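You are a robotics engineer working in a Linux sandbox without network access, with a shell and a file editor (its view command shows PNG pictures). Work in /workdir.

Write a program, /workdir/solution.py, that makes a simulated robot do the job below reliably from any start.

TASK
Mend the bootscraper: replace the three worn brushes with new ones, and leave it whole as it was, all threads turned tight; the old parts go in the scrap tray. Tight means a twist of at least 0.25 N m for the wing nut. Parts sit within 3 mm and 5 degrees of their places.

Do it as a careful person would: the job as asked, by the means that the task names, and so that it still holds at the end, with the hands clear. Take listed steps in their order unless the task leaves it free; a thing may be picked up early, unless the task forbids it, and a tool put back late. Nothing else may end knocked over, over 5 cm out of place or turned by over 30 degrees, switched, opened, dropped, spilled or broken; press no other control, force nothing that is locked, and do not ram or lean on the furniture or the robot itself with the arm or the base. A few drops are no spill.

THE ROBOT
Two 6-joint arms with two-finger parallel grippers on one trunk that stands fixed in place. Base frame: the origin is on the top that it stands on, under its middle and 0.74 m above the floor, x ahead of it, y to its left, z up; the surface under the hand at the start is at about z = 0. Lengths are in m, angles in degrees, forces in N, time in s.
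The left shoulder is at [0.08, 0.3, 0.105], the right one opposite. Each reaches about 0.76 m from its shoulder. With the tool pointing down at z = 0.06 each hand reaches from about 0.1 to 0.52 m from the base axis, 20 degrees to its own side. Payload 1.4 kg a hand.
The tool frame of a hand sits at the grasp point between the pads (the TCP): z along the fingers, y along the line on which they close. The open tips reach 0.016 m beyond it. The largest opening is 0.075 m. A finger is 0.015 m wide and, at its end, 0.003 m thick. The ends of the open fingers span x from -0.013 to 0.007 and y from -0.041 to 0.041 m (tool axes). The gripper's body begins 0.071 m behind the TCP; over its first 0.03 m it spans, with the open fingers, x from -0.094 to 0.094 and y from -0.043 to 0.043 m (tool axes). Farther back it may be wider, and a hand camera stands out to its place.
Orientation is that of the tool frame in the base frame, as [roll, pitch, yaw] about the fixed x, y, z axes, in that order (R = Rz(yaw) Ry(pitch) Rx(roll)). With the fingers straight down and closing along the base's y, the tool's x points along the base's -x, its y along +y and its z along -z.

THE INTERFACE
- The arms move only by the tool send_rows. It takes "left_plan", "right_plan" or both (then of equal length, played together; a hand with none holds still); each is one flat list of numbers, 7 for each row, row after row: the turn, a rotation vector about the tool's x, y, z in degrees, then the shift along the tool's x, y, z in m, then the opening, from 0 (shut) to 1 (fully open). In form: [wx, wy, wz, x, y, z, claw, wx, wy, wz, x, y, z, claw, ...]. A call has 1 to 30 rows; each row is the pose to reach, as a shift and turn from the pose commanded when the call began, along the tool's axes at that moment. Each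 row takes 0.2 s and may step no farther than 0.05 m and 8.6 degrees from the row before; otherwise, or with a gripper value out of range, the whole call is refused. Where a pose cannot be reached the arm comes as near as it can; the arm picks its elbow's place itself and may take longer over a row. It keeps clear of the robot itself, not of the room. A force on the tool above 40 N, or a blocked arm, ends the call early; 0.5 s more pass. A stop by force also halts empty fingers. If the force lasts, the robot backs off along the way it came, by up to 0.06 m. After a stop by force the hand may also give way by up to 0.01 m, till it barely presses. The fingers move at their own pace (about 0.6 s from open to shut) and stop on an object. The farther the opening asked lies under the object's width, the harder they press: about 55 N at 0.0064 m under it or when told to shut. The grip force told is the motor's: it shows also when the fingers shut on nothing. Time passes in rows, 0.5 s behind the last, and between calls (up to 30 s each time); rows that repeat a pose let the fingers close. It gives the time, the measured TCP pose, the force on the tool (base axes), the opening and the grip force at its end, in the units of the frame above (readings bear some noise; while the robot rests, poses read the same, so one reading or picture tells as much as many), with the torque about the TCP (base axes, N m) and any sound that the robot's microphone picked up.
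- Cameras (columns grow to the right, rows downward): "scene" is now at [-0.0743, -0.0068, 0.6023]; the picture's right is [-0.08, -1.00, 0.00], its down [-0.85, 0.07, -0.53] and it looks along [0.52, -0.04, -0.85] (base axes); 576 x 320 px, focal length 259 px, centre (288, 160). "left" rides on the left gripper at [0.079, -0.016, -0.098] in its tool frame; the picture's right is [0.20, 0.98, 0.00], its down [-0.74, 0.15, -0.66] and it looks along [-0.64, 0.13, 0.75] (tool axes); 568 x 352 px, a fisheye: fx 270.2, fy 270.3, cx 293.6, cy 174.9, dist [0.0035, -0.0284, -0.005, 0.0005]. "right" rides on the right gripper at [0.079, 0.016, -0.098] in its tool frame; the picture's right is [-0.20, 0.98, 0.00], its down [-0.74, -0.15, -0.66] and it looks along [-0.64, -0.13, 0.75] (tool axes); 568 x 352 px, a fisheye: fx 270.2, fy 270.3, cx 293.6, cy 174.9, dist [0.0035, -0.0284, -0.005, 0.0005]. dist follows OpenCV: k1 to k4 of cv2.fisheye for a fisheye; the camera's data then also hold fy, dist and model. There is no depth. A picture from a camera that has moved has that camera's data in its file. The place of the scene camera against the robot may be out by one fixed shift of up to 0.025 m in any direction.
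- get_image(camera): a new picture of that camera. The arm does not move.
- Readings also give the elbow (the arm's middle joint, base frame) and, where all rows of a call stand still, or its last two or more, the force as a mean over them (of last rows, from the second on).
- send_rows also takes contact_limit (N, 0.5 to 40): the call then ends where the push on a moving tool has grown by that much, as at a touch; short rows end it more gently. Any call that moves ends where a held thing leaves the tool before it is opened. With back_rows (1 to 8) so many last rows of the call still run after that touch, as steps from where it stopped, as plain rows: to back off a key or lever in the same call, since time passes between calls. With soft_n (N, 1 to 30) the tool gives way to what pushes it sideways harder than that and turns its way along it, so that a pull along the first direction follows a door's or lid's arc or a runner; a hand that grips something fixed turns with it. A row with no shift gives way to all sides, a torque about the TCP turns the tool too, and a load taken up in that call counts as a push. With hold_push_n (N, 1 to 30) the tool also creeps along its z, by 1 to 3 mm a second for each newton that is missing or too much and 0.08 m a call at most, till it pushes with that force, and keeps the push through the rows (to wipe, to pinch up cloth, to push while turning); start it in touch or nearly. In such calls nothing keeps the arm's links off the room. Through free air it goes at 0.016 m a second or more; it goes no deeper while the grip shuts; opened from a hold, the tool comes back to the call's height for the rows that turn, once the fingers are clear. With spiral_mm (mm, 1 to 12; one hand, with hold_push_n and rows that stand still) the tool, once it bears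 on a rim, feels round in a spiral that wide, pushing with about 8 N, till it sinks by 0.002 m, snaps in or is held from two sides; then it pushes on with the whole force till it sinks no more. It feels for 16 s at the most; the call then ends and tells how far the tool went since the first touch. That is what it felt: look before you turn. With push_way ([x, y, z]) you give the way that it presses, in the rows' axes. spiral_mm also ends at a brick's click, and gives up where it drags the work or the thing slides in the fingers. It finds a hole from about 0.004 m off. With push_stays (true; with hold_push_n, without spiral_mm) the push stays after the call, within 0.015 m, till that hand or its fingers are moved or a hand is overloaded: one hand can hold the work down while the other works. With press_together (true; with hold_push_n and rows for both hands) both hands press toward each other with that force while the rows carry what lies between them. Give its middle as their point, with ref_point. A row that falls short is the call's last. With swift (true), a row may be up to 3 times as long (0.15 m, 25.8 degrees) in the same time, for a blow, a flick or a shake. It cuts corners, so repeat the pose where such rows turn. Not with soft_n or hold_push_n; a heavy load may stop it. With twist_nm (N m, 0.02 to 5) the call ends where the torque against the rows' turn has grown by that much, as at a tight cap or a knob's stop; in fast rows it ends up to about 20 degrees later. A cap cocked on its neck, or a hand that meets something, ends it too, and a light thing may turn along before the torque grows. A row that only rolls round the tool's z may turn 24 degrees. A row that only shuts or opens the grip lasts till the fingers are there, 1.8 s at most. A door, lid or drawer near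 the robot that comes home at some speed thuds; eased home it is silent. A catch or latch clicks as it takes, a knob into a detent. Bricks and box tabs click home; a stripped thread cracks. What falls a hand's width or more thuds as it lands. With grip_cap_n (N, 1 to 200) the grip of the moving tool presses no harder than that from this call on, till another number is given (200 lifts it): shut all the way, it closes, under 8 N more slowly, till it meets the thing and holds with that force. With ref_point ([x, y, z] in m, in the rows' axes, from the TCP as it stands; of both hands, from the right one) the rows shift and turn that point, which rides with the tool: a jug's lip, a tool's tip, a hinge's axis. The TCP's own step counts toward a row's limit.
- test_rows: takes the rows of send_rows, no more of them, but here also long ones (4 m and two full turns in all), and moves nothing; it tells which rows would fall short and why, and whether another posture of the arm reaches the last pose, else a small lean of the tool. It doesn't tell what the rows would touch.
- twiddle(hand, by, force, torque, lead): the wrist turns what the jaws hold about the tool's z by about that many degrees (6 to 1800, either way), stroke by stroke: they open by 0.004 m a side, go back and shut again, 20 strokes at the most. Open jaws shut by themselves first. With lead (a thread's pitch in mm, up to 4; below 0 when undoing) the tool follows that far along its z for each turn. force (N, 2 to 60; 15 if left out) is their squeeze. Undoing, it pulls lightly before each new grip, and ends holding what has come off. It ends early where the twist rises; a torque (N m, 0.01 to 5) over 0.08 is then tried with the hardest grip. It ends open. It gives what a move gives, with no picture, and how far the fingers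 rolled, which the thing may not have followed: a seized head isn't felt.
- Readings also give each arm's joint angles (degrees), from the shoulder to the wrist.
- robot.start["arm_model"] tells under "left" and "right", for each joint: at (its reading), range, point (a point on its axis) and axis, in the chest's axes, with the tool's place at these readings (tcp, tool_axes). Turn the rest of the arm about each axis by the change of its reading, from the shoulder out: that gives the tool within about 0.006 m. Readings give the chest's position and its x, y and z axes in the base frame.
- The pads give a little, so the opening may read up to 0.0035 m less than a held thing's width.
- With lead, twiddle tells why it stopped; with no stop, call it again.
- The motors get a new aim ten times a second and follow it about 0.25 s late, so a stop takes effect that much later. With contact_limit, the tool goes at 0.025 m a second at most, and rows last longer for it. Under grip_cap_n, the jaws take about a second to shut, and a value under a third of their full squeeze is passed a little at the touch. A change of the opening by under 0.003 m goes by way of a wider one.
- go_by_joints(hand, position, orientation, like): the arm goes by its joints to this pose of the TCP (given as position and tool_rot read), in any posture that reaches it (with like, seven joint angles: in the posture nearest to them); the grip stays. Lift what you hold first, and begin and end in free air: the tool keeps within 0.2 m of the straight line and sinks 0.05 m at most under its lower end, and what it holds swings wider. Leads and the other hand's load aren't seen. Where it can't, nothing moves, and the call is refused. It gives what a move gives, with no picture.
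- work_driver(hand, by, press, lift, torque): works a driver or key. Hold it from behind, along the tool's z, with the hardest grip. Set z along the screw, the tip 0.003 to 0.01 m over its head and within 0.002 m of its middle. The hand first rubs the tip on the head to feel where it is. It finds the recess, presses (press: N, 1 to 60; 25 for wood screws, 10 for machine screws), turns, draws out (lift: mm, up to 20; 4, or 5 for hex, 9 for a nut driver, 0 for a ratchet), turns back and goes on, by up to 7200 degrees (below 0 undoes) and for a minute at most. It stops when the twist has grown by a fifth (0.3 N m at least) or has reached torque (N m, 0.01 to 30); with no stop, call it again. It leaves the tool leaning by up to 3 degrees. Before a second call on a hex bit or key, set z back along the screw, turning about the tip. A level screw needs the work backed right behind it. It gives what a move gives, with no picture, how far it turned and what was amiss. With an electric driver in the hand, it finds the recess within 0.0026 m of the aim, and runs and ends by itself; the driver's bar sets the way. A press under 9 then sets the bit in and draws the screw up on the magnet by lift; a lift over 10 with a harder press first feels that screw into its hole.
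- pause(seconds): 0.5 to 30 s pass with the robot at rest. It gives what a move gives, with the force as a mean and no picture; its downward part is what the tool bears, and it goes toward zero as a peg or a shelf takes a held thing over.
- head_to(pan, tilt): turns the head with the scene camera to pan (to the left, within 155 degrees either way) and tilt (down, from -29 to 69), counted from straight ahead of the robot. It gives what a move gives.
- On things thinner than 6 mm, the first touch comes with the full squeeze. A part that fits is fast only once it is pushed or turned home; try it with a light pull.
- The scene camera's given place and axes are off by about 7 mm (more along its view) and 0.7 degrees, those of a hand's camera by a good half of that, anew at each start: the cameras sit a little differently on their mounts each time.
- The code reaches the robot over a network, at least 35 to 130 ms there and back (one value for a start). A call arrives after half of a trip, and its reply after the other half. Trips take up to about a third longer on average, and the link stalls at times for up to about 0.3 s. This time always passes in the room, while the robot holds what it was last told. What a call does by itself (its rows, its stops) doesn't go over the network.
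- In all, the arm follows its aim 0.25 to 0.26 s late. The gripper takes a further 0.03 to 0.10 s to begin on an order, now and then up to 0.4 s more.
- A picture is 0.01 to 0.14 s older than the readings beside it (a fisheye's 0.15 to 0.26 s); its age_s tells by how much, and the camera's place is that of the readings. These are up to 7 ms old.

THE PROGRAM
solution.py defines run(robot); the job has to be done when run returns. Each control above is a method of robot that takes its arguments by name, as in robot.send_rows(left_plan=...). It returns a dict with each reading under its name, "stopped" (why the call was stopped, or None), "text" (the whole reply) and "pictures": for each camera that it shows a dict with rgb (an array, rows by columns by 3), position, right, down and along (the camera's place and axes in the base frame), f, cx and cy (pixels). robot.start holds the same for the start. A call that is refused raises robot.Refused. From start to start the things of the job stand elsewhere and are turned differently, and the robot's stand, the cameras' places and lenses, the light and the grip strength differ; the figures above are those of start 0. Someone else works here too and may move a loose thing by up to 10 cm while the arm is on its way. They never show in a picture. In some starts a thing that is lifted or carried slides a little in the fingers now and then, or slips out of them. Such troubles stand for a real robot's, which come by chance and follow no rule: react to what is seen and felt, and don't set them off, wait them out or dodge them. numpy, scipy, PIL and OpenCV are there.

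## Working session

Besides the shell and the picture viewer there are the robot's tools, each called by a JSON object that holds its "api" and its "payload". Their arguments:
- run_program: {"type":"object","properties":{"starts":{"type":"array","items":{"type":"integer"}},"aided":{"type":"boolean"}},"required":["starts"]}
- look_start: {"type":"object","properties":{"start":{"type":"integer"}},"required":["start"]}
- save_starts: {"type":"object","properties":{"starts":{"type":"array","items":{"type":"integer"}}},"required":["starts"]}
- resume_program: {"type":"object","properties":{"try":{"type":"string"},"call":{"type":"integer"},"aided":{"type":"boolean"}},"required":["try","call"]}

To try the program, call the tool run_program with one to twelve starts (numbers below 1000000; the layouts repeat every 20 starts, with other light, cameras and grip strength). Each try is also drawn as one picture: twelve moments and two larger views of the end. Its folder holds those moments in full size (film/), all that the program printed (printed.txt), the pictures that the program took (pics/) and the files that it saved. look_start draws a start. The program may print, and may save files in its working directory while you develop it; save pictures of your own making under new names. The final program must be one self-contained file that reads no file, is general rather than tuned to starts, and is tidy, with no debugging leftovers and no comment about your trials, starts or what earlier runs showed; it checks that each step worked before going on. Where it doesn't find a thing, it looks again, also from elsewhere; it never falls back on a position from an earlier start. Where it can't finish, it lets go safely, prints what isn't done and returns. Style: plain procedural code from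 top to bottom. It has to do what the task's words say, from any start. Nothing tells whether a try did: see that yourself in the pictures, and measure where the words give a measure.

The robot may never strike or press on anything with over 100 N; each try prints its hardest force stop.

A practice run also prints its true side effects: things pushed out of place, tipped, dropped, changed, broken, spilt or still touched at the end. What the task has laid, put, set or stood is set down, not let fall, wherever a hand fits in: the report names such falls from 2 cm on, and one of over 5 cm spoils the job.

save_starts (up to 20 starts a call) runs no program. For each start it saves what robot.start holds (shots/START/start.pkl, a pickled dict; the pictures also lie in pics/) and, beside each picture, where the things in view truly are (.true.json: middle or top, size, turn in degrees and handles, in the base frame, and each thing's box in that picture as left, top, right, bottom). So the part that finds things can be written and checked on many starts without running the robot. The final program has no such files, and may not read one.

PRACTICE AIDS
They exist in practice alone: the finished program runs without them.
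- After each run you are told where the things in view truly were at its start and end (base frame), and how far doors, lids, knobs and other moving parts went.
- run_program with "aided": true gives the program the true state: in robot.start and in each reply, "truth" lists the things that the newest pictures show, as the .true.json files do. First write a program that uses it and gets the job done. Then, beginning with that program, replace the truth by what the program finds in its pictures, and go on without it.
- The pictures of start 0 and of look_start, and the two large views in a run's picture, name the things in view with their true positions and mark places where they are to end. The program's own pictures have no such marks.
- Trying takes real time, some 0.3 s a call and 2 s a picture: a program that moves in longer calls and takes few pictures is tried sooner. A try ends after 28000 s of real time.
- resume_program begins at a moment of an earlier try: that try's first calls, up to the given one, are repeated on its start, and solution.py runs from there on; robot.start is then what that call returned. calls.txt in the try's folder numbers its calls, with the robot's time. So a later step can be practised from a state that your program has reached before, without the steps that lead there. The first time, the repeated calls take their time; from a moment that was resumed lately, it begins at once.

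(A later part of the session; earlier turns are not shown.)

```bash
cd /workdir/dev; cat d_track.py; cat c_arm.py
```

```text
# ---------------------------------------------------------------- what is where
# One Kalman filter holds the errors of both arms and of the scene camera, and the places (x, y, yaw) of the things.
# For each arm: joint offsets, play in the joints, the shift and tilt of its stand, and the camera's place on its mount.

OFFSETS, PLAY, SHIFT, TILT, CAMERA = slice(0, 6), slice(6, 12), slice(12, 15), slice(15, 17), slice(17, 23)
SCENE = np.arange(46, 52)
PLAY_SD = np.array([0.07, 0.05, 0.05, 0.08, 0.12, 0.1])
ARM_SD = np.r_[0.8, 0.4, 0.4, 3, 2.5, 3.5, PLAY_SD, [0.03] * 3, [0.012] * 2, [0.0035] * 3, [0.004] * 3]
MISFIT_SD = np.r_[0, 0, 0, 0.4, 0.4, 0.4, [0] * 6, [0.002] * 3, [0] * 8, 0.001, 0.001, 0.4]
SCENE_SD = np.r_[[0.016] * 3, [0.008] * 3]
SIGHT_SD = np.r_[[0.00015] * 3, [0.0012] * 3]
MOUNT = {"left": pose(rot([-0.5998, -0.4878, 1.3035]), [0.0786, -0.0162, -0.0973]),
         "right": pose(rot([-0.5153, -0.6327, 1.6894]), [0.0786, 0.0162, -0.0973])}

# A finger in mm, measured from its pad: two hulls around it, and the edges that the camera sees against the table.
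FINGER_HULLS = [[(-8, 0, 16), (8, 0, 16), (8, 3, 16), (-8, 3, 16), (8, 8, -12), (8, 0, -12), (-28, 0, -12)],
                [(8, 8, -12), (8, 0, -12), (-28, 0, -12), (8, 26, -55), (12, 26, -72), (9, 0, -72), (-52, 0, -47),
                 (-40, 28, -63)]]
FINGER_EDGES = [([(-4.0, 0, 15.9), (-14.1, 0, 5.5), (-40.7, 0, -31.6)], [(7, 1.5, 18.8), (7, 7.1, -11.9), (7, 21.8, -47.3)]),
                ([(-4.1, 0, 17.1), (-15.4, 0, 7.1), (-36.6, 0, -34.1)], [(7, 1.0, 21.1), (7, 7.1, -12.4), (7, 23.0, -50.3)])]

S = {}


def begin(robot):
    """Set up the filter. The arms' readings of the tool's position are right in their rest posture."""
    S.update(robot=robot, things={}, x=np.zeros(52), P=np.diag(np.r_[ARM_SD, ARM_SD, SCENE_SD] ** 2))
    S["arms"] = {name: new_arm(robot.start, name) for name in SIDE}
    for k, arm in enumerate(S["arms"].values()):
        arm.update(index=23 * k + np.arange(23), load=None, home=False)
        confirm(lambda x: tool(arm, x), arm["index"], np.array([0.002, 0.002, 0.002, 1, 1, 1]))


def mount(arm, x=None):
    return MOUNT[arm["name"]] @ nudge((S["x"] if x is None else x)[arm["index"]][CAMERA])


def stand(arm, errors):
    R, shoulder = rot([*errors[TILT], 0]), arm["points"][0]
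    return pose(R, errors[SHIFT] + shoulder - R @ shoulder)


def tool(arm, x=None, q=None):
    """Where the tool really is."""
    errors = (S["x"] if x is None else x)[arm["index"]]
    return stand(arm, errors) @ forward(arm, (arm["q"] if q is None else q) + errors[OFFSETS] + errors[PLAY])[0]


def eye(pic, x=None):
    """Where the camera really was when it took this picture."""
    x = S["x"] if x is None else x
    if pic["arm"]:
        return tool(pic["arm"], x, pic["q"]) @ mount(pic["arm"], x)
    return shift(*x[SCENE[:3]]) @ pic["given"] @ pose(rot(x[SCENE[3:]]))


def joints_for(arm, T, near=None):
    """The joint readings at which the tool is really at T, and the degrees left to the nearest limit.

    A nearly straight elbow counts as a limit, since the arm then sways."""
    errors = S["x"][arm["index"]]
    q, solved = inverse(arm, inv(stand(arm, errors)) @ T, near)
    q = q - errors[OFFSETS] - errors[PLAY]
    return q, min(*(q - arm["range"][:, 0]), *(arm["range"][:, 1] - q), (q[2] - 30) / 6) if solved else -99.0


def enter(name, kind, host=None, seat=None):
    """Enter a thing. Its host is the thing that it sits on, or the hand that holds it, or None; seat is its pose there."""
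    S["things"][name] = dict(kind, name=name, index=len(S["x"]) + np.arange(3), host=host, seat=seat, lost=False,
                             askew=False, misses=0, alarms=0)
    S["x"], S["P"] = np.pad(S["x"], (0, 3)), np.pad(S["P"], (0, 3))


def put(name, T, sd, sd_yaw):
    """Note that a thing lies by itself at T, known to within sd (m) and sd_yaw (degrees)."""
    S["things"][name].update(host=None, rest=inv(flat(T)) @ T)
    i = S["things"][name]["index"]
    S["x"][i] = T[0, 3], T[1, 3], heading(T)
    S["P"][i, :] = S["P"][:, i] = 0
    doubt(name, sd, sd_yaw)


def doubt(name, sd, sd_yaw):
    i = S["things"][name]["index"]
    S["P"][i, i] += np.square([sd, sd, sd_yaw])


def place(name, x=None):
    thing = S["things"][name]
    if thing["host"] in SIDE:
        return tool(S["arms"][thing["host"]], x) @ thing["seat"]
    if thing["host"]:
        return place(thing["host"], x) @ thing["seat"]
    px, py, yaw = (S["x"] if x is None else x)[thing["index"]]
    return shift(px, py) @ turn(z=yaw) @ thing["rest"]


def hosted(host):
    return [name for name, thing in S["things"].items() if thing["host"] == host]


def resting():
    """The things whose places are known and that no hand holds."""
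    return [name for name, thing in S["things"].items() if thing["host"] not in SIDE and not thing["lost"]]


def assembly(name, key="boxes"):
    """The boxes or marks of a thing and of all that sits on it."""
    parts = [S["things"][part] for part in hosted(name)]
    return S["things"][name][key] + [(*b[:3], b[3] * (part["kind"] == "side brush"))
                                     for part in parts for b in moved(part["seat"], part[key])]


def observe(model, index, match, least):
    """Match model(state), a pose in the camera's frame, to a picture. Returns the share matched.

    The filter is updated if that is at least least."""
    prior, H = model(S["x"]), np.zeros((6, len(S["x"])))
    for i in index:
        x = S["x"].copy()
        x[i] += 1e-4
        H[:, i] = unnudge(inv(prior) @ model(x)) / 1e-4
    covariance = H @ S["P"] @ H.T + np.diag(SIGHT_SD ** 2)
    T, after, share = match(prior, covariance)
    change, info = unnudge(inv(prior) @ T), inv(covariance)
    surprise = change @ info @ change
    log("   fit %.2f surprise %.1f" % (share, surprise), (1000 * change[:3]).round(1), np.degrees(change[3:]).round(1))  #D
    if surprise > 60:
        return 0.0
    if share >= least:
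        gain = S["P"] @ H.T @ info
        S["x"] = S["x"] + gain @ change
        S["P"] = S["P"] - gain @ (covariance - after) @ gain.T
    return share


def confirm(model, index, sd):
    """Note that model(state), a pose, is right as it stands to within sd."""
    observe(model, index, lambda prior, covariance: (prior, inv(inv(covariance) + np.diag(sd ** -2.0)), 1.0), 1)


def finger_points(hull, opening, side):
    corners = (np.array(hull) / 1000 + [0, opening / 2, 0]) * [1, side, 1]
    return np.concatenate([(t * corners[:, None] + (1 - t) * corners).reshape(-1, 3) for t in (0.25, 0.5)])


def scene_photo(pic=None):
    pic = classify(dict(pic or S["robot"].get_image(camera="scene")["pictures"]["scene"]))
    u, _, vt = np.linalg.svd(np.c_[pic["right"], pic["down"], pic["along"]])
    pic.update(arm=None, index=SCENE, given=pose(u @ vt, pic["position"]))
    pic["camera"] = eye(pic)
    note_photo(pic)  #D
    return pic


def masked(arm, pic, opening, load):
    """A picture from this hand's camera, with the hand itself and this load masked out."""
    hidden = np.zeros(pic["rgb"].shape[:2], np.uint8)
    solids = [finger_points(hull, opening, side) for hull in FINGER_HULLS for side in (-1, 1)]
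    for points in solids + [apply(load["seat"], cloud([b])) for b in (load["boxes"] if load else [])]:
        uv = pixels(pic, apply(inv(mount(arm)), points))
        cv2.fillConvexPoly(hidden, cv2.convexHull(np.round(uv).astype(np.int32)), 1)
    hidden[292:, 120:480] = 1
    v, u = np.indices(hidden.shape)
    hidden[np.hypot(u - pic["cx"], v - pic["cy"]) > 272] = 1
    return dict(pic, arm=arm, index=arm["index"], q=arm["q"], camera=tool(arm) @ mount(arm),
                hidden=cv2.dilate(hidden, cv2.getStructuringElement(cv2.MORPH_ELLIPSE, (11, 11))) > 0)


def photo(arm):
    """A picture from this hand's camera, once the arm is at rest. It also tells how the load sits in the fingers."""
    update(S["robot"].pause(seconds=0.5))
    check_load(arm)
    pic = classify(dict(S["robot"].get_image(camera=arm["name"])["pictures"][arm["name"]]))
    pic = masked(arm, pic, arm["gap"], None)
    note_photo(pic)  #D
    if arm["load"] and arm["load"]["slides"]:
        see_load(pic)
    return masked(arm, pic, arm["gap"], arm["load"])


def see_fingers(pic):
    """Find the camera's place on the hand from the outline of the open fingers."""
    arm, pic = pic["arm"], dict(pic, hidden=np.zeros_like(pic["hidden"]))
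    points, directions = [], []
    for side, (pad_edge, back_edge) in zip((arm["side"], -arm["side"]), FINGER_EDGES):
        for edge, counts, outward in (pad_edge, (4, 25), -side), (back_edge, (14, 18), side):
            corners = (np.array(edge) / 1000 + [0, arm["gap"] / 2, 0]) * [1, side, 1]
            for a, b, count in zip(corners, corners[1:], counts):
                points += [a + t * (b - a) for t in np.linspace(0, 1, count + 2)[1:-1]]
                directions += [outward * (b - a)] * count
    points, directions = np.array(points), np.array(directions)

    def shape(T):
        return points, edge_normals(pic, T, points, directions), np.full(len(points), DARK)

    return observe(lambda x: inv(mount(arm, x)), arm["index"][CAMERA], lambda *prior: fit(pic, *prior, shape), 0.7) >= 0.7


def surroundings(pic, name):
    """All that is at rest but this thing and what sits on it, in the camera's frame."""
    back = inv(eye(pic))
    return [(back @ place(other), S["things"][other]["boxes"]) for other in resting()
            if name not in (other, S["things"][other]["host"])]


def features(pic, name):
    """Functions from a thing's pose in the camera's frame to its outline and its tufts, with all else in the way."""
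    boxes, others = assembly(name), surroundings(pic, name)
    gaps = S["things"][name]["kind"] == "new brush" and (lambda T: find_gaps(pic, T, [(T, boxes), *others]))
    return lambda T: outline(pic, T, boxes, others), gaps


def sighting(pic, name):
    """A thing's pose in the camera's frame as a function of the state, and the states that it depends on."""
    return lambda x: inv(eye(pic, x)) @ place(name, x), np.r_[pic["index"], S["things"][name]["index"]]


def see(pic, name, least):
    """Find a standing thing in the picture by its outline, near where it is expected. Returns the share matched.

    If it matches clearly better with the arm some mm further off than was thought, that is taken to be so."""
    log("  see", name)  #D
    (model, index), before = sighting(pic, name), (S["x"], S["P"].copy())

    def match(*prior):
        return fit(pic, *prior, *features(pic, name))

    share = observe(model, index, match, least)
    if share < 0.85 and pic["arm"]:
        first, (S["x"], S["P"]) = (S["x"], S["P"]), before
        S["P"][index, index] += MISFIT_SD ** 2
        second = observe(model, index, match, least)
        if second < max(share + 0.08, least):
            S["x"], S["P"] = first
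        share = second if second >= share + 0.08 else share
    return share


def measure(pic, name, sd, drops=(None,)):
    """A part's pose by this picture alone, tried from these depths under its expected place, and the share matched."""
    prior = inv(eye(pic)) @ place(name)
    fits = [fit(pic, prior, np.diag(sd ** 2), *features(pic, name), None if drop is None else prior @ shift(z=-drop))
            for drop in drops]
    T, after, share = max(fits, key=lambda result: result[2])
    change = unnudge(inv(prior) @ T)  #D
    log("  measure", name, ["%.2f" % f[2] for f in fits], (1000 * change[:3]).round(1), np.degrees(change[3:]).round(1), "sd", (1000 * np.sqrt(np.diag(after))[:3]).round(1))  #D
    return eye(pic) @ T, share


def see_load(pic):
    """Measure where a held brush sits in the fingers, since it may have slid down in them."""
    arm, thing = pic["arm"], pic["arm"]["load"]
    T, share = measure(pic, thing["name"], np.r_[0.0015, 0.001, 0.005, 0.01, 0.04, 0.01], thing["slides"])
    if share > (0.6 if thing["kind"] == "new brush" else 0.4):
        thing["seat"] = inv(tool(arm)) @ T

# ---------------------------------------------------------------- the arms

SIDE = {"left": 1, "right": -1}
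JOINTS = [0, 1, 3, 4, 5, 6]
OPEN = 0.075
BACKLASH = np.array([0.14, 0, 0, 0.03, 0.07, 0.04])          # degrees by which each joint trails its motor
FRICTION = np.array([0.24, 0.55, 0.58, 0.43, 0.38, 0.37])    # degrees by which each motor trails its aim
DRAG = np.array([0, 1.6, 0.7, 0.7, 0, 0])                    # further degrees for each m of reach over 0.2
STIFFNESS = rad([80, 80, 80, 10, 10, 10])                    # N m per degree between aim and motor
GIVE = np.array([0, 0, 0, 0.47, 0.47, 0])                    # degrees per N m between motor and joint


def forward(arm, q):
    """Tool pose and Jacobian at joint angles q."""
    T, lines = arm["chest"], []
    for axis, point, angle in zip(arm["axes"], arm["points"], rad(q - arm["at"])):
        lines.append((T[:3, :3] @ axis, apply(T, point)))
        R = rot(axis * angle)
        T = T @ pose(R, point - R @ point)
    T = T @ arm["tool"]
    return T, np.array([[*(cross_matrix(a) @ (T[:3, 3] - p)), *a] for a, p in lines]).T


def inverse(arm, T, q=None):
    """Joint angles for a tool pose (near q, if given), and whether they reach it."""
    if q is None:
        out = bearing(arm, T)
        q = np.array([out * arm["axes"][0][2], 25, 76, 79, 90, wrap(heading(T @ turn(y=180)) - out) * arm["axes"][5][2]])
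    for _ in range(30):
        now, J = forward(arm, q)
        miss = np.r_[T[:3, 3] - now[:3, 3], rotvec(T[:3, :3] @ now[:3, :3].T)]
        if np.abs(miss).max() < 2e-5:
            return q, True
        step = np.linalg.solve(J.T @ J + 1e-5 * np.eye(6), J.T @ miss)
        q = q + np.degrees(step * min(1, 0.4 / np.abs(step).max()))
    return q, False


def bearing(arm, T):
    """The direction from the shoulder to T, in degrees."""
    x, y = T[:2, 3] - arm["points"][0][:2]
    return np.degrees(np.arctan2(y, x))


def reach(arm, T):
    """The level distance from the shoulder to T."""
    return norm(T[:2, 3] - arm["points"][0][:2])


def sag(arm, q):
    """The degrees by which the hand's weight bends the wrist beyond its motors."""
    T, J = forward(arm, q)
    weight = np.array([0, 0, -9.0])
    return GIVE * (J.T @ np.r_[weight, np.cross(-0.1 * T[:3, 2], weight)])


def new_arm(start, name):
    model = start["arm_model"][name]
    arm = {key: np.array(model[source], float)[JOINTS]
           for key, source in (("axes", "axis"), ("points", "point"), ("at", "at"), ("range", "range"))}
    arm["axes"] /= norm(arm["axes"], axis=1)[:, None]
    u, _, vt = np.linalg.svd(np.array(model["tool_axes"]).T)
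    arm.update(name=name, side=SIDE[name], tool=pose(u @ vt, model["tcp"]), chest=shift(*start["chest position"]))
    arm.update(motors=arm["at"], slack=np.zeros(6))
    take_readings(arm, start)
    arm.update(aim=arm["motors"], sent=arm["read"], opening=arm["gap"], jolted=False)
    return arm


def take_readings(arm, reply):
    name = arm["name"]
    arm["told"] = [[float(v) for v in reply[name + key]] for key in ("_position", "_tool_rot", "_joint angles")]
    arm["read"] = pose_from(*arm["told"][:2])
    motors = inverse(arm, arm["read"], np.array(arm["told"][2])[JOINTS])[0]
    arm.update(motors=motors, slack=np.clip(arm["slack"] + arm["motors"] - motors, -BACKLASH, BACKLASH))
    arm["q"] = motors + arm["slack"] + sag(arm, motors)
    arm["gap"] = reply[name + "_finger_gap"]
    arm["squeeze"] = reply[name + "_gripper_force"]
    arm["force"] = np.array(reply[name + "_ft_force"])
    arm["moment"] = np.array(reply[name + "_moment"])
```

```bash
cd /workdir/dev; cat e_move.py; cat c_parts.py
```

```text
# ---------------------------------------------------------------- moving

def update(reply):
    """Take in a reply. The play of a joint that has moved is unknown again."""
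    for arm in S["arms"].values():
        before = arm["q"]
        take_readings(arm, reply)
        kept = np.exp(-np.abs(arm["q"] - before) / 2)
        i = arm["index"][PLAY]
        S["x"][i] *= kept
        S["P"][i, :] *= kept[:, None]
        S["P"][:, i] *= kept
        S["P"][i, i] += (1 - kept ** 2) * PLAY_SD ** 2
    return reply


def holds(arm, width, play=0.004):
    return abs(arm["gap"] - width) < play and arm["squeeze"] > 5


def lose_track(name):
    """Note that a part is no longer held or seated, but lies somewhere near where it was."""
    thing = S["things"][name]
    if thing["host"] in SIDE:
        S["arms"][thing["host"]]["load"] = None
    put(name, place(name), 0.003, 3)
    thing["lost"] = True


def check_load(arm):
    """Raise Trouble if the load has left the fingers, or hangs in them otherwise than it was taken."""
    thing = arm["load"]
    if thing and not holds(arm, arm["held gap"], 0.0025):
        update(S["robot"].pause(seconds=1))
        if arm["gap"] < 0.002 or arm["squeeze"] < 5:
            lose_track(thing["name"])
            raise Trouble("the %s slipped out of the fingers" % thing["name"])
        if not holds(arm, arm["held gap"], 0.0025):
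            arm["held gap"] = arm["gap"]
            thing.update(askew=thing["askew"] or thing["kind"] != "worn brush", seat=thing["seat"] @ shift(z=-thing["width"] / 3))
            raise Trouble("the %s has shifted in the fingers" % thing["name"])


def plan_for(arm, aims):
    """Joint aims as rows, with rotation vectors that run on past half a turn."""
    plan, turned = [], np.zeros(3)
    for aim in aims:
        row = unnudge(inv(arm["sent"]) @ forward(arm, aim)[0])
        turned = row[3:] * (1 - 2 * np.pi / norm(row[3:])) if norm(row[3:] - turned) > np.pi else row[3:]
        plan += [*np.degrees(turned), *row[:3], np.clip(arm["opening"] / OPEN, 0, 1)]
    return {arm["name"] + "_plan": [float(v) for v in plan]}


def settle(arm):
    """Make the pose where the arm is its commanded pose."""
    position, orientation, angles = arm["told"]
    try:
        update(S["robot"].go_by_joints(hand=arm["name"], position=position, orientation=orientation, like=angles))
    except S["robot"].Refused:
        log("REFUSED")  #D
        return
    arm["aim"] = inverse(arm, pose_from(position, orientation), arm["motors"])[0]
    arm.update(sent=forward(arm, arm["aim"])[0], jolted=False)


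def send(arm, aims, opening=None, **options):
    """Send joint aims as rows. Returns why the arm was stopped, or None."""
    arm.update(opening=arm["opening"] if opening is None else opening, home=False)
    rows, last, scale = [], arm["aim"], 3 if options.get("swift") else 1
    for aim in aims:
        distance, degrees = apart(forward(arm, last)[0], forward(arm, aim)[0])
        rows += list(np.linspace(last, aim, int(max(distance / 0.047, degrees / 8.3) / scale) + 2)[1:])
        last = aim
    for first in range(0, len(rows), 30):
        try:
            reply = update(S["robot"].send_rows(**plan_for(arm, rows[first:first + 30]), **options))
        except S["robot"].Refused as refusal:
            raise Trouble("a move was refused: %s" % refusal)
        arm["aim"] = rows[first:first + 30][-1]
        arm["sent"] = forward(arm, arm["aim"])[0]
        note_move(arm, reply, options)  #D
        stopped = reply["stopped"] or next((key for key in reply if "out of reach" in key), None)
        if stopped:
            arm.update(aim=arm["motors"], sent=arm["read"], jolted=True)
        if stopped and not reply["stopped"]:
            settle(arm)
        check_load(arm)
        if stopped:
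            return stopped
    return None


def strain(arm, q, press=0.0):
    """How far the motors must be aimed past q to bear the hand and its load, and to press down with this force."""
    T, J = forward(arm, q)
    lift = np.array([0, 0, arm["load"]["weight"] if arm["load"] else 0])
    lever = T[:3, :3] @ arm["load"]["seat"][:3, 3] if arm["load"] else np.zeros(3)
    return J.T @ np.r_[lift - [0, 0, press], np.cross(lever, lift)] / STIFFNESS - sag(arm, q)


def follow_joints(arm, path, opening=None, press=0.0, **options):
    """Follow joint readings, one a row, aiming ahead of friction and load."""
    q, aims = arm["q"], []
    lead = arm["aim"] - q - strain(arm, q)
    for goal in path:
        lag = FRICTION + BACKLASH + DRAG * (reach(arm, forward(arm, goal)[0]) - 0.2)
        lead = np.clip(lead + 8 * (goal - q), -lag, lag)
        aims.append(np.clip(goal + lead + strain(arm, goal, press), *(arm["range"] + [0.2, -0.2]).T))
        q = goal
    return send(arm, aims, opening, **options)


def leaned(arm, T, margin=2.0, near=None):
    """The joint readings for T, with the tool leaned away from the shoulder, or else towards it, till T is reached."""
    out = rad(bearing(arm, T @ shift(z=-0.18)))
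    for way in 1, -1:
        angle = 0.0
        while angle < 55:
            tilt = rot(way * rad(angle) * np.array([np.sin(out), -np.cos(out), 0]))
            q, left = joints_for(arm, pose(tilt @ T[:3, :3], T[:3, 3]), near)
            if left >= margin:
                return q
            angle += np.clip((margin - left) / 1.5, 0.1, 5)
    raise Trouble("the %s hand cannot reach %s" % (arm["name"], T[:3, 3].round(2)))


def joint_path(arm, poses, margin):
    path = [arm["q"]]
    for T in poses:
        path.append(leaned(arm, T, margin, path[-1]))
    return path[1:]


def follow(arm, poses, opening=None, **options):
    """Follow true tool poses, one a row."""
    return follow_joints(arm, joint_path(arm, poses, 0.8), opening, **options)


def line(A, B, step):
    """Poses in a straight line from just after A to B."""
    distance, degrees = apart(A, B)
    return [blend(A, B, t) for t in np.linspace(0, 1, int(max(distance, degrees / 240) / step) + 2)[1:]]


def go(arm, *goals, step=0.02, **options):
    """Go straight from pose to pose."""
    stopped = follow(arm, [T for A, B in zip((tool(arm), *goals), goals) for T in line(A, B, step)], **options)
    log("    off", (1000 * (tool(arm) - goals[-1])[:3, 3]).round(1), np.degrees(rotvec(tool(arm)[:3, :3] @ goals[-1][:3, :3].T)).round(1))  #D
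    return stopped


def grip(arm, opening, force=200):
    return send(arm, [arm["aim"]], opening, grip_cap_n=force)


def ease(arm, poses):
    """The degrees left to the nearest limit in any of these poses."""
    return min(min(margin, 105 - abs(q[5])) for q, margin in (joints_for(arm, T) for T in poses))


def within_reach(arm, poses):
    return all(ease(arm, [T]) > 2 for T in poses)


def allowed(arm, poses):
    """Whether the robot's own check lets the arm pass through these poses."""
    make_way(arm)
    stops = [arm["aim"], *(leaned(arm, T) for T in poses)]
    path = [q for a, b in zip(stops, stops[1:]) for q in np.linspace(a, b, 7)[1:]]
    text = S["robot"].test_rows(**plan_for(arm, path))["text"]
    log("  TEST", (1000 * poses[-1][:3, 3]).round(), text[:300])  #D
    return "every row is in reach" in text


# ---------------------------------------------------------------- keeping clear

BODY = np.r_[cloud([box((-0.094, 0.094), (-0.043, 0.043), (-0.11, -0.071), DARK)], 0.018),
             cloud([box((-0.085, 0), (-0.04, 0.04), (-0.2, -0.135), DARK)], 0.04)]
ROBOT = [box((-0.1, 0.05), (-0.05, 0.05), (0, 0.7), UNKNOWN), box((-1, -0.04), (-1, 1), (0, 0.005), UNKNOWN)] + [
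    part for y in (-0.3, 0.3) for part in (box((0.02, 0.1), (y - 0.105, y + 0.105), (0, 0.02), UNKNOWN),
                                           box((0, 0.115), (y - 0.055, y + 0.055), (0, 0.16), UNKNOWN))]
LEAFLET = [box((0.135, 0.4), (-0.31, 0.31), (0, 0.5), UNKNOWN)]
TABLE_TOP = [(np.eye(4), [box((-1, 1), (-1, 1), (-1, 0), TABLE)])]
MAP_CELL, MAP_SIZE = 0.004, 500


def hand_points(opening, end=0.01):
    """Points all over the hand, up to this far beyond the TCP."""
    fingers = np.concatenate([finger_points(hull, opening, side) for hull in FINGER_HULLS for side in (-1, 1)])
    return np.r_[BODY, np.unique(fingers[fingers[:, 2] < end].round(4), axis=0)]


def bulk(arm, opening):
    """Points all over the hand and what it holds."""
    held = [apply(arm["load"]["seat"], cloud(arm["load"]["boxes"]))] if arm["load"] else []
    return np.concatenate([hand_points(opening), *held])


def obstacles():
    """The robot's own stand, what lies beyond the table's ends, and the things at rest: poses with boxes."""
    beyond = [box((-1, 1), (end, 3 * end), (0, 1), UNKNOWN) for end in S["ends"].values()]
    return [(np.eye(4), ROBOT + beyond)] + [(place(name), S["things"][name]["boxes"]) for name in resting()]


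def spread(poses, points):
    """These points at each of these poses."""
    poses = np.array(poses)
    return points @ poses[:, :3, :3].transpose(0, 2, 1) + poses[:, None, :3, 3]


def clearance(poses, points, reserved=()):
    """For each pose, how near these points come to an obstacle."""
    points, room = spread(poses, points), np.full(len(poses), 0.1)
    for T, boxes in [*reserved, *obstacles()]:
        x, y, z = np.moveaxis(apply(inv(T), points), -1, 0)
        for low, high, _, _ in boxes:
            gaps = [np.abs(v - (a + b) / 2) - (b - a) / 2 for v, a, b in zip((x, y, z), low, high)]
            room = np.minimum(room, np.maximum(np.maximum(gaps[0], gaps[1]), gaps[2]).min(1))
    return room


def intrusion(poses, points):
    """For each pose, how far these points reach into the space behind the bootscraper, where its leaflet leans."""
    if "base" not in S["things"]:
        return np.zeros(len(poses))
    x, y, z = np.moveaxis(spread(inv(place("base")) @ poses, points), -1, 0)
    return np.maximum(np.minimum(x - 0.125 - 0.7 * z, 0.31 - np.abs(y)).max(1), 0)


def cells(points):
    return np.clip(points[..., :2] / MAP_CELL + MAP_SIZE / 2 + 0.5, 0, MAP_SIZE - 1).astype(np.int32)


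def other_arm(arm):
    return S["arms"]["left" if arm["name"] == "right" else "right"]


def relief():
    """A map of the heights of the obstacles."""
    heights = np.zeros((MAP_SIZE, MAP_SIZE), np.float32)
    solids = [apply(T, cloud([b], 9)) for T, boxes in obstacles() for b in boxes]
    for corners in sorted(solids, key=lambda corners: corners[:, 2].max()):
        cv2.fillConvexPoly(heights, cv2.convexHull(cells(corners)), corners[:, 2].max())
    return heights


def skyline():
    """A map of the heights at which a hand and its load pass safely over the table."""
    return cv2.dilate(relief(), cv2.getStructuringElement(cv2.MORPH_ELLIPSE, (7, 7))) + 0.022


def lack_of_height(sky, poses, points):
    """For each pose, by how much it would have to rise for these points to be above the skyline."""
    points = spread(poses, points)
    x, y = np.moveaxis(cells(points), -1, 0)
    return (sky[y, x] - points[..., 2]).max(1)


def yaw_of(arm, T):
    """The tool's yaw, counted the way round that the wrist takes."""
    return bearing(arm, T) + wrap(heading(T @ turn(y=180)) - bearing(arm, T))


def route(arm, A, B, via, share, sky, points):
    """Poses from above A to above B, as low as is safe, with this share of the turn done at via. Returns cost, poses."""
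    yaws, knots = [yaw_of(arm, A), yaw_of(arm, B)], np.array([[*A[:2, 3], 0], [*via, share], [*B[:2, 3], 1]])
    first, last = (turn(z=-yaw)[:3, :3] @ T[:3, :3] for yaw, T in zip(yaws, (A, B)))
    tilt, steps = rotvec(first.T @ last), [knots[:1]]
    for a, b in zip(knots, knots[1:]):
        degrees = (b - a)[2] * np.hypot(yaws[1] - yaws[0], np.degrees(norm(tilt)))
        steps.append(np.linspace(a, b, 2 * int(max(norm((b - a)[:2]) / 0.034, degrees / 7.5) + 0.99) + 1)[1:])
    x, y, t = np.concatenate(steps).T
    yaw, poses = np.interp(t, [0, 1], yaws), np.tile(np.eye(4), (len(t), 1, 1))
    poses[:, :3, :3] = (Rotation.from_rotvec(np.outer(rad(yaw), [0, 0, 1])).as_matrix() @ first
                        @ Rotation.from_rotvec(np.outer(t, tilt)).as_matrix())
    poses[:, 0, 3], poses[:, 1, 3] = x, y
    need = np.pad(lack_of_height(sky, poses, points), 1)
    need, poses, yaw = np.max([need[:-2], need[1:-1], need[2:]], 0)[::2], poses[::2], yaw[::2]
    z = np.clip(need, 0 if arm["load"] else np.clip(min(A[2, 3], B[2, 3]), 0.1, 0.15), 0.22)
    z[0], z[-1] = max(z[0], A[2, 3]), max(z[-1], B[2, 3])
    poses[:, 2, 3] = z = (z - 0.025 * np.abs(np.subtract.outer(range(len(z)), range(len(z))))).max(1)
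    out = poses[:, :2, 3] - arm["points"][0][:2]
    far, wrist = norm(out, axis=1), np.abs(yaw - np.degrees(np.arctan2(out[:, 1], out[:, 0])))
    stretch = far + 1.25 * np.maximum(z, 0.06) - 0.34 * (out * poses[:, :2, 2]).sum(1) / far - 0.52
    crowding = 0.2 - norm(poses[:, :2, 3] - other_arm(arm)["read"][:2, 3], axis=1)
    faults = need - z, 0.17 - far, (wrist - 102) / 500, stretch / 4, crowding, intrusion(poses, points)
    heights = np.r_[z, np.arange(z[0], A[2, 3], -0.03), np.arange(z[-1], B[2, 3], -0.03)]
    return (0.04 + heights ** 2 * (16 if arm["load"] else 1)).sum() + 30 * np.maximum(faults, 0).sum(), list(poses)


def way_to(arm, T, opening=None):
    """Joint readings along the cheapest of many routes through free air to T, or None."""
    A, sky, points = tool(arm), skyline(), bulk(arm, max(opening or 0, arm["gap"]))
    routes, best = [(0, [A])], (np.inf, None)
    if norm((T - A)[:2, 3]) > 0.025 or apart(A, T)[1] > 15:
        vias = [(A + T)[:2, 3] / 2 + (x, y) for x in ticks(0.19, 0.06) for y in ticks(0.19, 0.06)] + [A[:2, 3], T[:2, 3]]
        routes = sorted((route(arm, A, T, via, share, sky, points) for via in vias for share in (0, 0.5, 1)),
                        key=lambda choice: choice[0])
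    for cost, poses in routes[:25]:
        if cost < best[0]:
            rise = line(A, poses[0], 0.03) if poses[0][2, 3] > A[2, 3] + 0.003 else []
            try:
                path = joint_path(arm, rise + poses[1:] + line(poses[-1], T, 0.03), 2)
            except Trouble:
                continue
            true = np.array([tool(arm, q=q) for q in path])
            cruise = slice(len(rise), len(rise) + len(poses) - 2)
            lack = np.maximum(lack_of_height(sky, true, points), 0)[cruise]
            if cost + 30 * lack.sum() < best[0] and (lack.sum() < 0.02 or clearance(true, points)[cruise].min() > 0):
                best = cost + 30 * lack.sum(), path
                info = "top %.0f lack %.0f rows %d" % (1000 * true[:, 2, 3].max(), 1000 * max(lack, default=0), len(path))  #D
    if best[1]: log(" travel cost %.2f" % best[0], info)  #D
    return best[1]


def travel(arm, T, opening=None):
    if arm["jolted"]:
        settle(arm)
    path = way_to(arm, T, opening)
    if not path:
        raise Trouble("the %s arm finds no way to %s" % (arm["name"], T[:3, 3].round(2)))
    path = [arm["q"], *path]
    stopped = follow_joints(arm, path[1:], opening)
    if stopped or apart(tool(arm), T)[0] > 0.015:
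        got = norm(path - arm["q"], axis=1).argmin()
        follow_joints(arm, path[max(got - 4, 0):max(got, 1) if stopped else -1][::-1])
        raise Trouble("the %s arm was held up on its way" % arm["name"])


def go_home(arm):
    if not arm["home"]:
        T = shift(0.2, arm["side"] * np.clip(abs(S["ends"][arm["name"]]) - 0.15, 0.3, 0.44), 0.15)
        travel(arm, T @ down(yaw=bearing(arm, T)))
        arm["home"] = True


def make_way(arm):
    go_home(other_arm(arm))
# ---------------------------------------------------------------- the parts
# Each part has x along its length, and its origin under its middle or its hole.
# boxes: its shape; sharp: whether its outline always shows; marks: what to search for; period: the turn after which it looks the same;
# entry: how far it sinks into its seat; way_in: shifts (mm), roll and pitch on its way there, which let the
# seat's sides guide it; the rest tells how it is held.

STUD_Y, STUD_TOP, SIDE_TOP, PITCH, THREAD = 0.1015, 0.099, 0.086, 0.00125, 0.008
SOLE_GRIP = dict(period=180, entry=0.014, width=0.04, opening=0.05, weight=1.0, middle=0.0, height=0.0085,
                 leans=(10, 20, 0, 30), offsets=(0, 0.02, -0.02, 0.035, -0.035), hover=0.05)
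BASE = dict(kind="base", sharp=True, period=180, least=0.2, marks=[box((-0.105, 0.105), (-0.135, 0.135), (0.007, 0.007), BLUE)],
            boxes=[box((-0.1047, 0.1047), (-0.1347, 0.1347), (0.0017, 0.0077), BLUE, 0.003)]
            + [part for T in (turn(), turn(z=180)) for part in moved(T, [
                box((-0.095, 0.095), (0.115, 0.119), (0.008, 0.036), BLUE, 0.001),
                box((-0.095, 0.095), (0.093, 0.115), (0.008, 0.022), BLUE),
                box((-0.086, 0.086), (0.05, 0.093), (0.008, 0.017), BLUE),
                box((-0.004, 0.004), (STUD_Y - 0.004, STUD_Y + 0.004), (0.008, STUD_TOP), UNKNOWN)])])
TRAY = dict(kind="tray", sharp=True, period=90, least=0.2, marks=[box((-0.11, 0.11), (-0.11, 0.11), (0.004, 0.03), RED)],
            boxes=[box((-0.108, 0.108), (-0.108, 0.108), (0, 0.004), RED)]
            + [part for yaw in (0, 90, 180, 270) for part in moved(turn(z=yaw), [
                box((-0.109, 0.109), (0.105, 0.109), (0, 0.035), RED, 0.001)])])
NEW_BRUSH = dict(SOLE_GRIP, kind="new brush", sharp=True, marks=[box((-0.072, 0.072), (-0.017, 0.017), (0.022, 0.036), GREEN)],
                 way_in=[(-5, -4.5, 18, 8, 3.5), (-5, -4.5, 6, 8, 3.5), (3, -4.5, 6, 8, 3.5), (3, -4.5, 4, 8, 0),
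                         (1, 3, 4, 8, 0), (1, 3, 1, 0, 0)], slides=(0, -0.003, 0.003, 0.006, 0.009),
                 boxes=[box((-0.092, 0.092), (-0.02, 0.02), (0, 0.014), WOOD, 0.0015),
                        box((-0.073, 0.073), (-0.018, 0.018), (0.014, 0.038), GREEN)])
WORN_BRUSH = dict(SOLE_GRIP, kind="worn brush", sharp=False, way_in=[], slides=(),
                  marks=[box((-0.085, 0.085), (-0.02, 0.02), (0.01, 0.03), WORN)],
                  boxes=[box((-0.092, 0.092), (-0.02, 0.02), (0, 0.014), WORN, 0.0015),
                         box((-0.076, 0.076), (-0.02, 0.02), (0.014, 0.038), UNKNOWN)])
SIDE_BRUSH = dict(kind="side brush", sharp=True, period=360, entry=STUD_TOP - 0.022, width=0.056, opening=0.075, weight=2.5,
                  middle=-0.016, height=0.035, leans=(15, 20, 25, 30), offsets=(0, -0.02), hover=0.05,
                  way_in=[(0, -2.5, 22, 0, 0), (0, -2.5, 5, 0, 0)], slides=(0, 0.015, 0.03),
                  marks=[box((-0.088, 0.088), (-0.024, 0.012), (0.064, 0.064), WOOD),
                         box((-0.08, 0.08), (-0.044, -0.024), (0.06, 0.06), DARK)],
                  boxes=[box((-0.088, 0.088), (-0.024, 0.012), (0, 0.064), WOOD, 0.0016),
                         box((-0.08, 0.08), (-0.044, -0.024), (0.024, 0.062), DARK)])
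NUT = dict(kind="nut", sharp=False, period=180, entry=STUD_TOP - SIDE_TOP - THREAD, width=0.0165, opening=0.075, weight=0.2,
           middle=0.0, height=0.009, leans=(10, 15, 20), offsets=(0,), hover=0.03, marks=[], way_in=[], slides=(),
           boxes=[box((-0.02, 0.02), (-0.012, 0.012), (0, 0.022), UNKNOWN)])

WING = np.array([(7.5, 1.5), (11, 1.5), (20, 15), (19.5, 20), (16.5, 22), (13, 20.5), (7.5, 11)]) / 1000
NUT["solids"] = [(np.array([(side * x, y, z) for x, z in WING for y in (-0.0018, 0.0018)]), STEEL) for side in (-1, 1)] + [
    (np.array([(0.0083 * np.cos(a), 0.0083 * np.sin(a), z) for a in rad(range(0, 360, 30)) for z in (0, HUB_TOP)]), STEEL)]
for brush in NEW_BRUSH, WORN_BRUSH, SIDE_BRUSH:
    brush["solids"] = [(cloud([b], 9), BROWN if brush is WORN_BRUSH else b[2]) for b in brush["boxes"]]

SOLE_SEATS = [shift(x, 0, 0.008) @ turn(z=90) for x in (-0.062, 0, 0.062)]
SIDE_SEATS = {"left": shift(0, STUD_Y, 0.022), "right": shift(0, -STUD_Y, 0.022) @ turn(z=180)}
NUT_SEATS = {"left": shift(0, STUD_Y, SIDE_TOP) @ turn(z=90), "right": shift(0, -STUD_Y, SIDE_TOP) @ turn(z=90)}
TRAY_SEATS = [shift(0, y, 0.004) for y in (-0.062, 0, 0.062)]
SEATS = {"new brush": SOLE_SEATS, "worn brush": SOLE_SEATS, "side brush": SIDE_SEATS.values(), "nut": []}
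```

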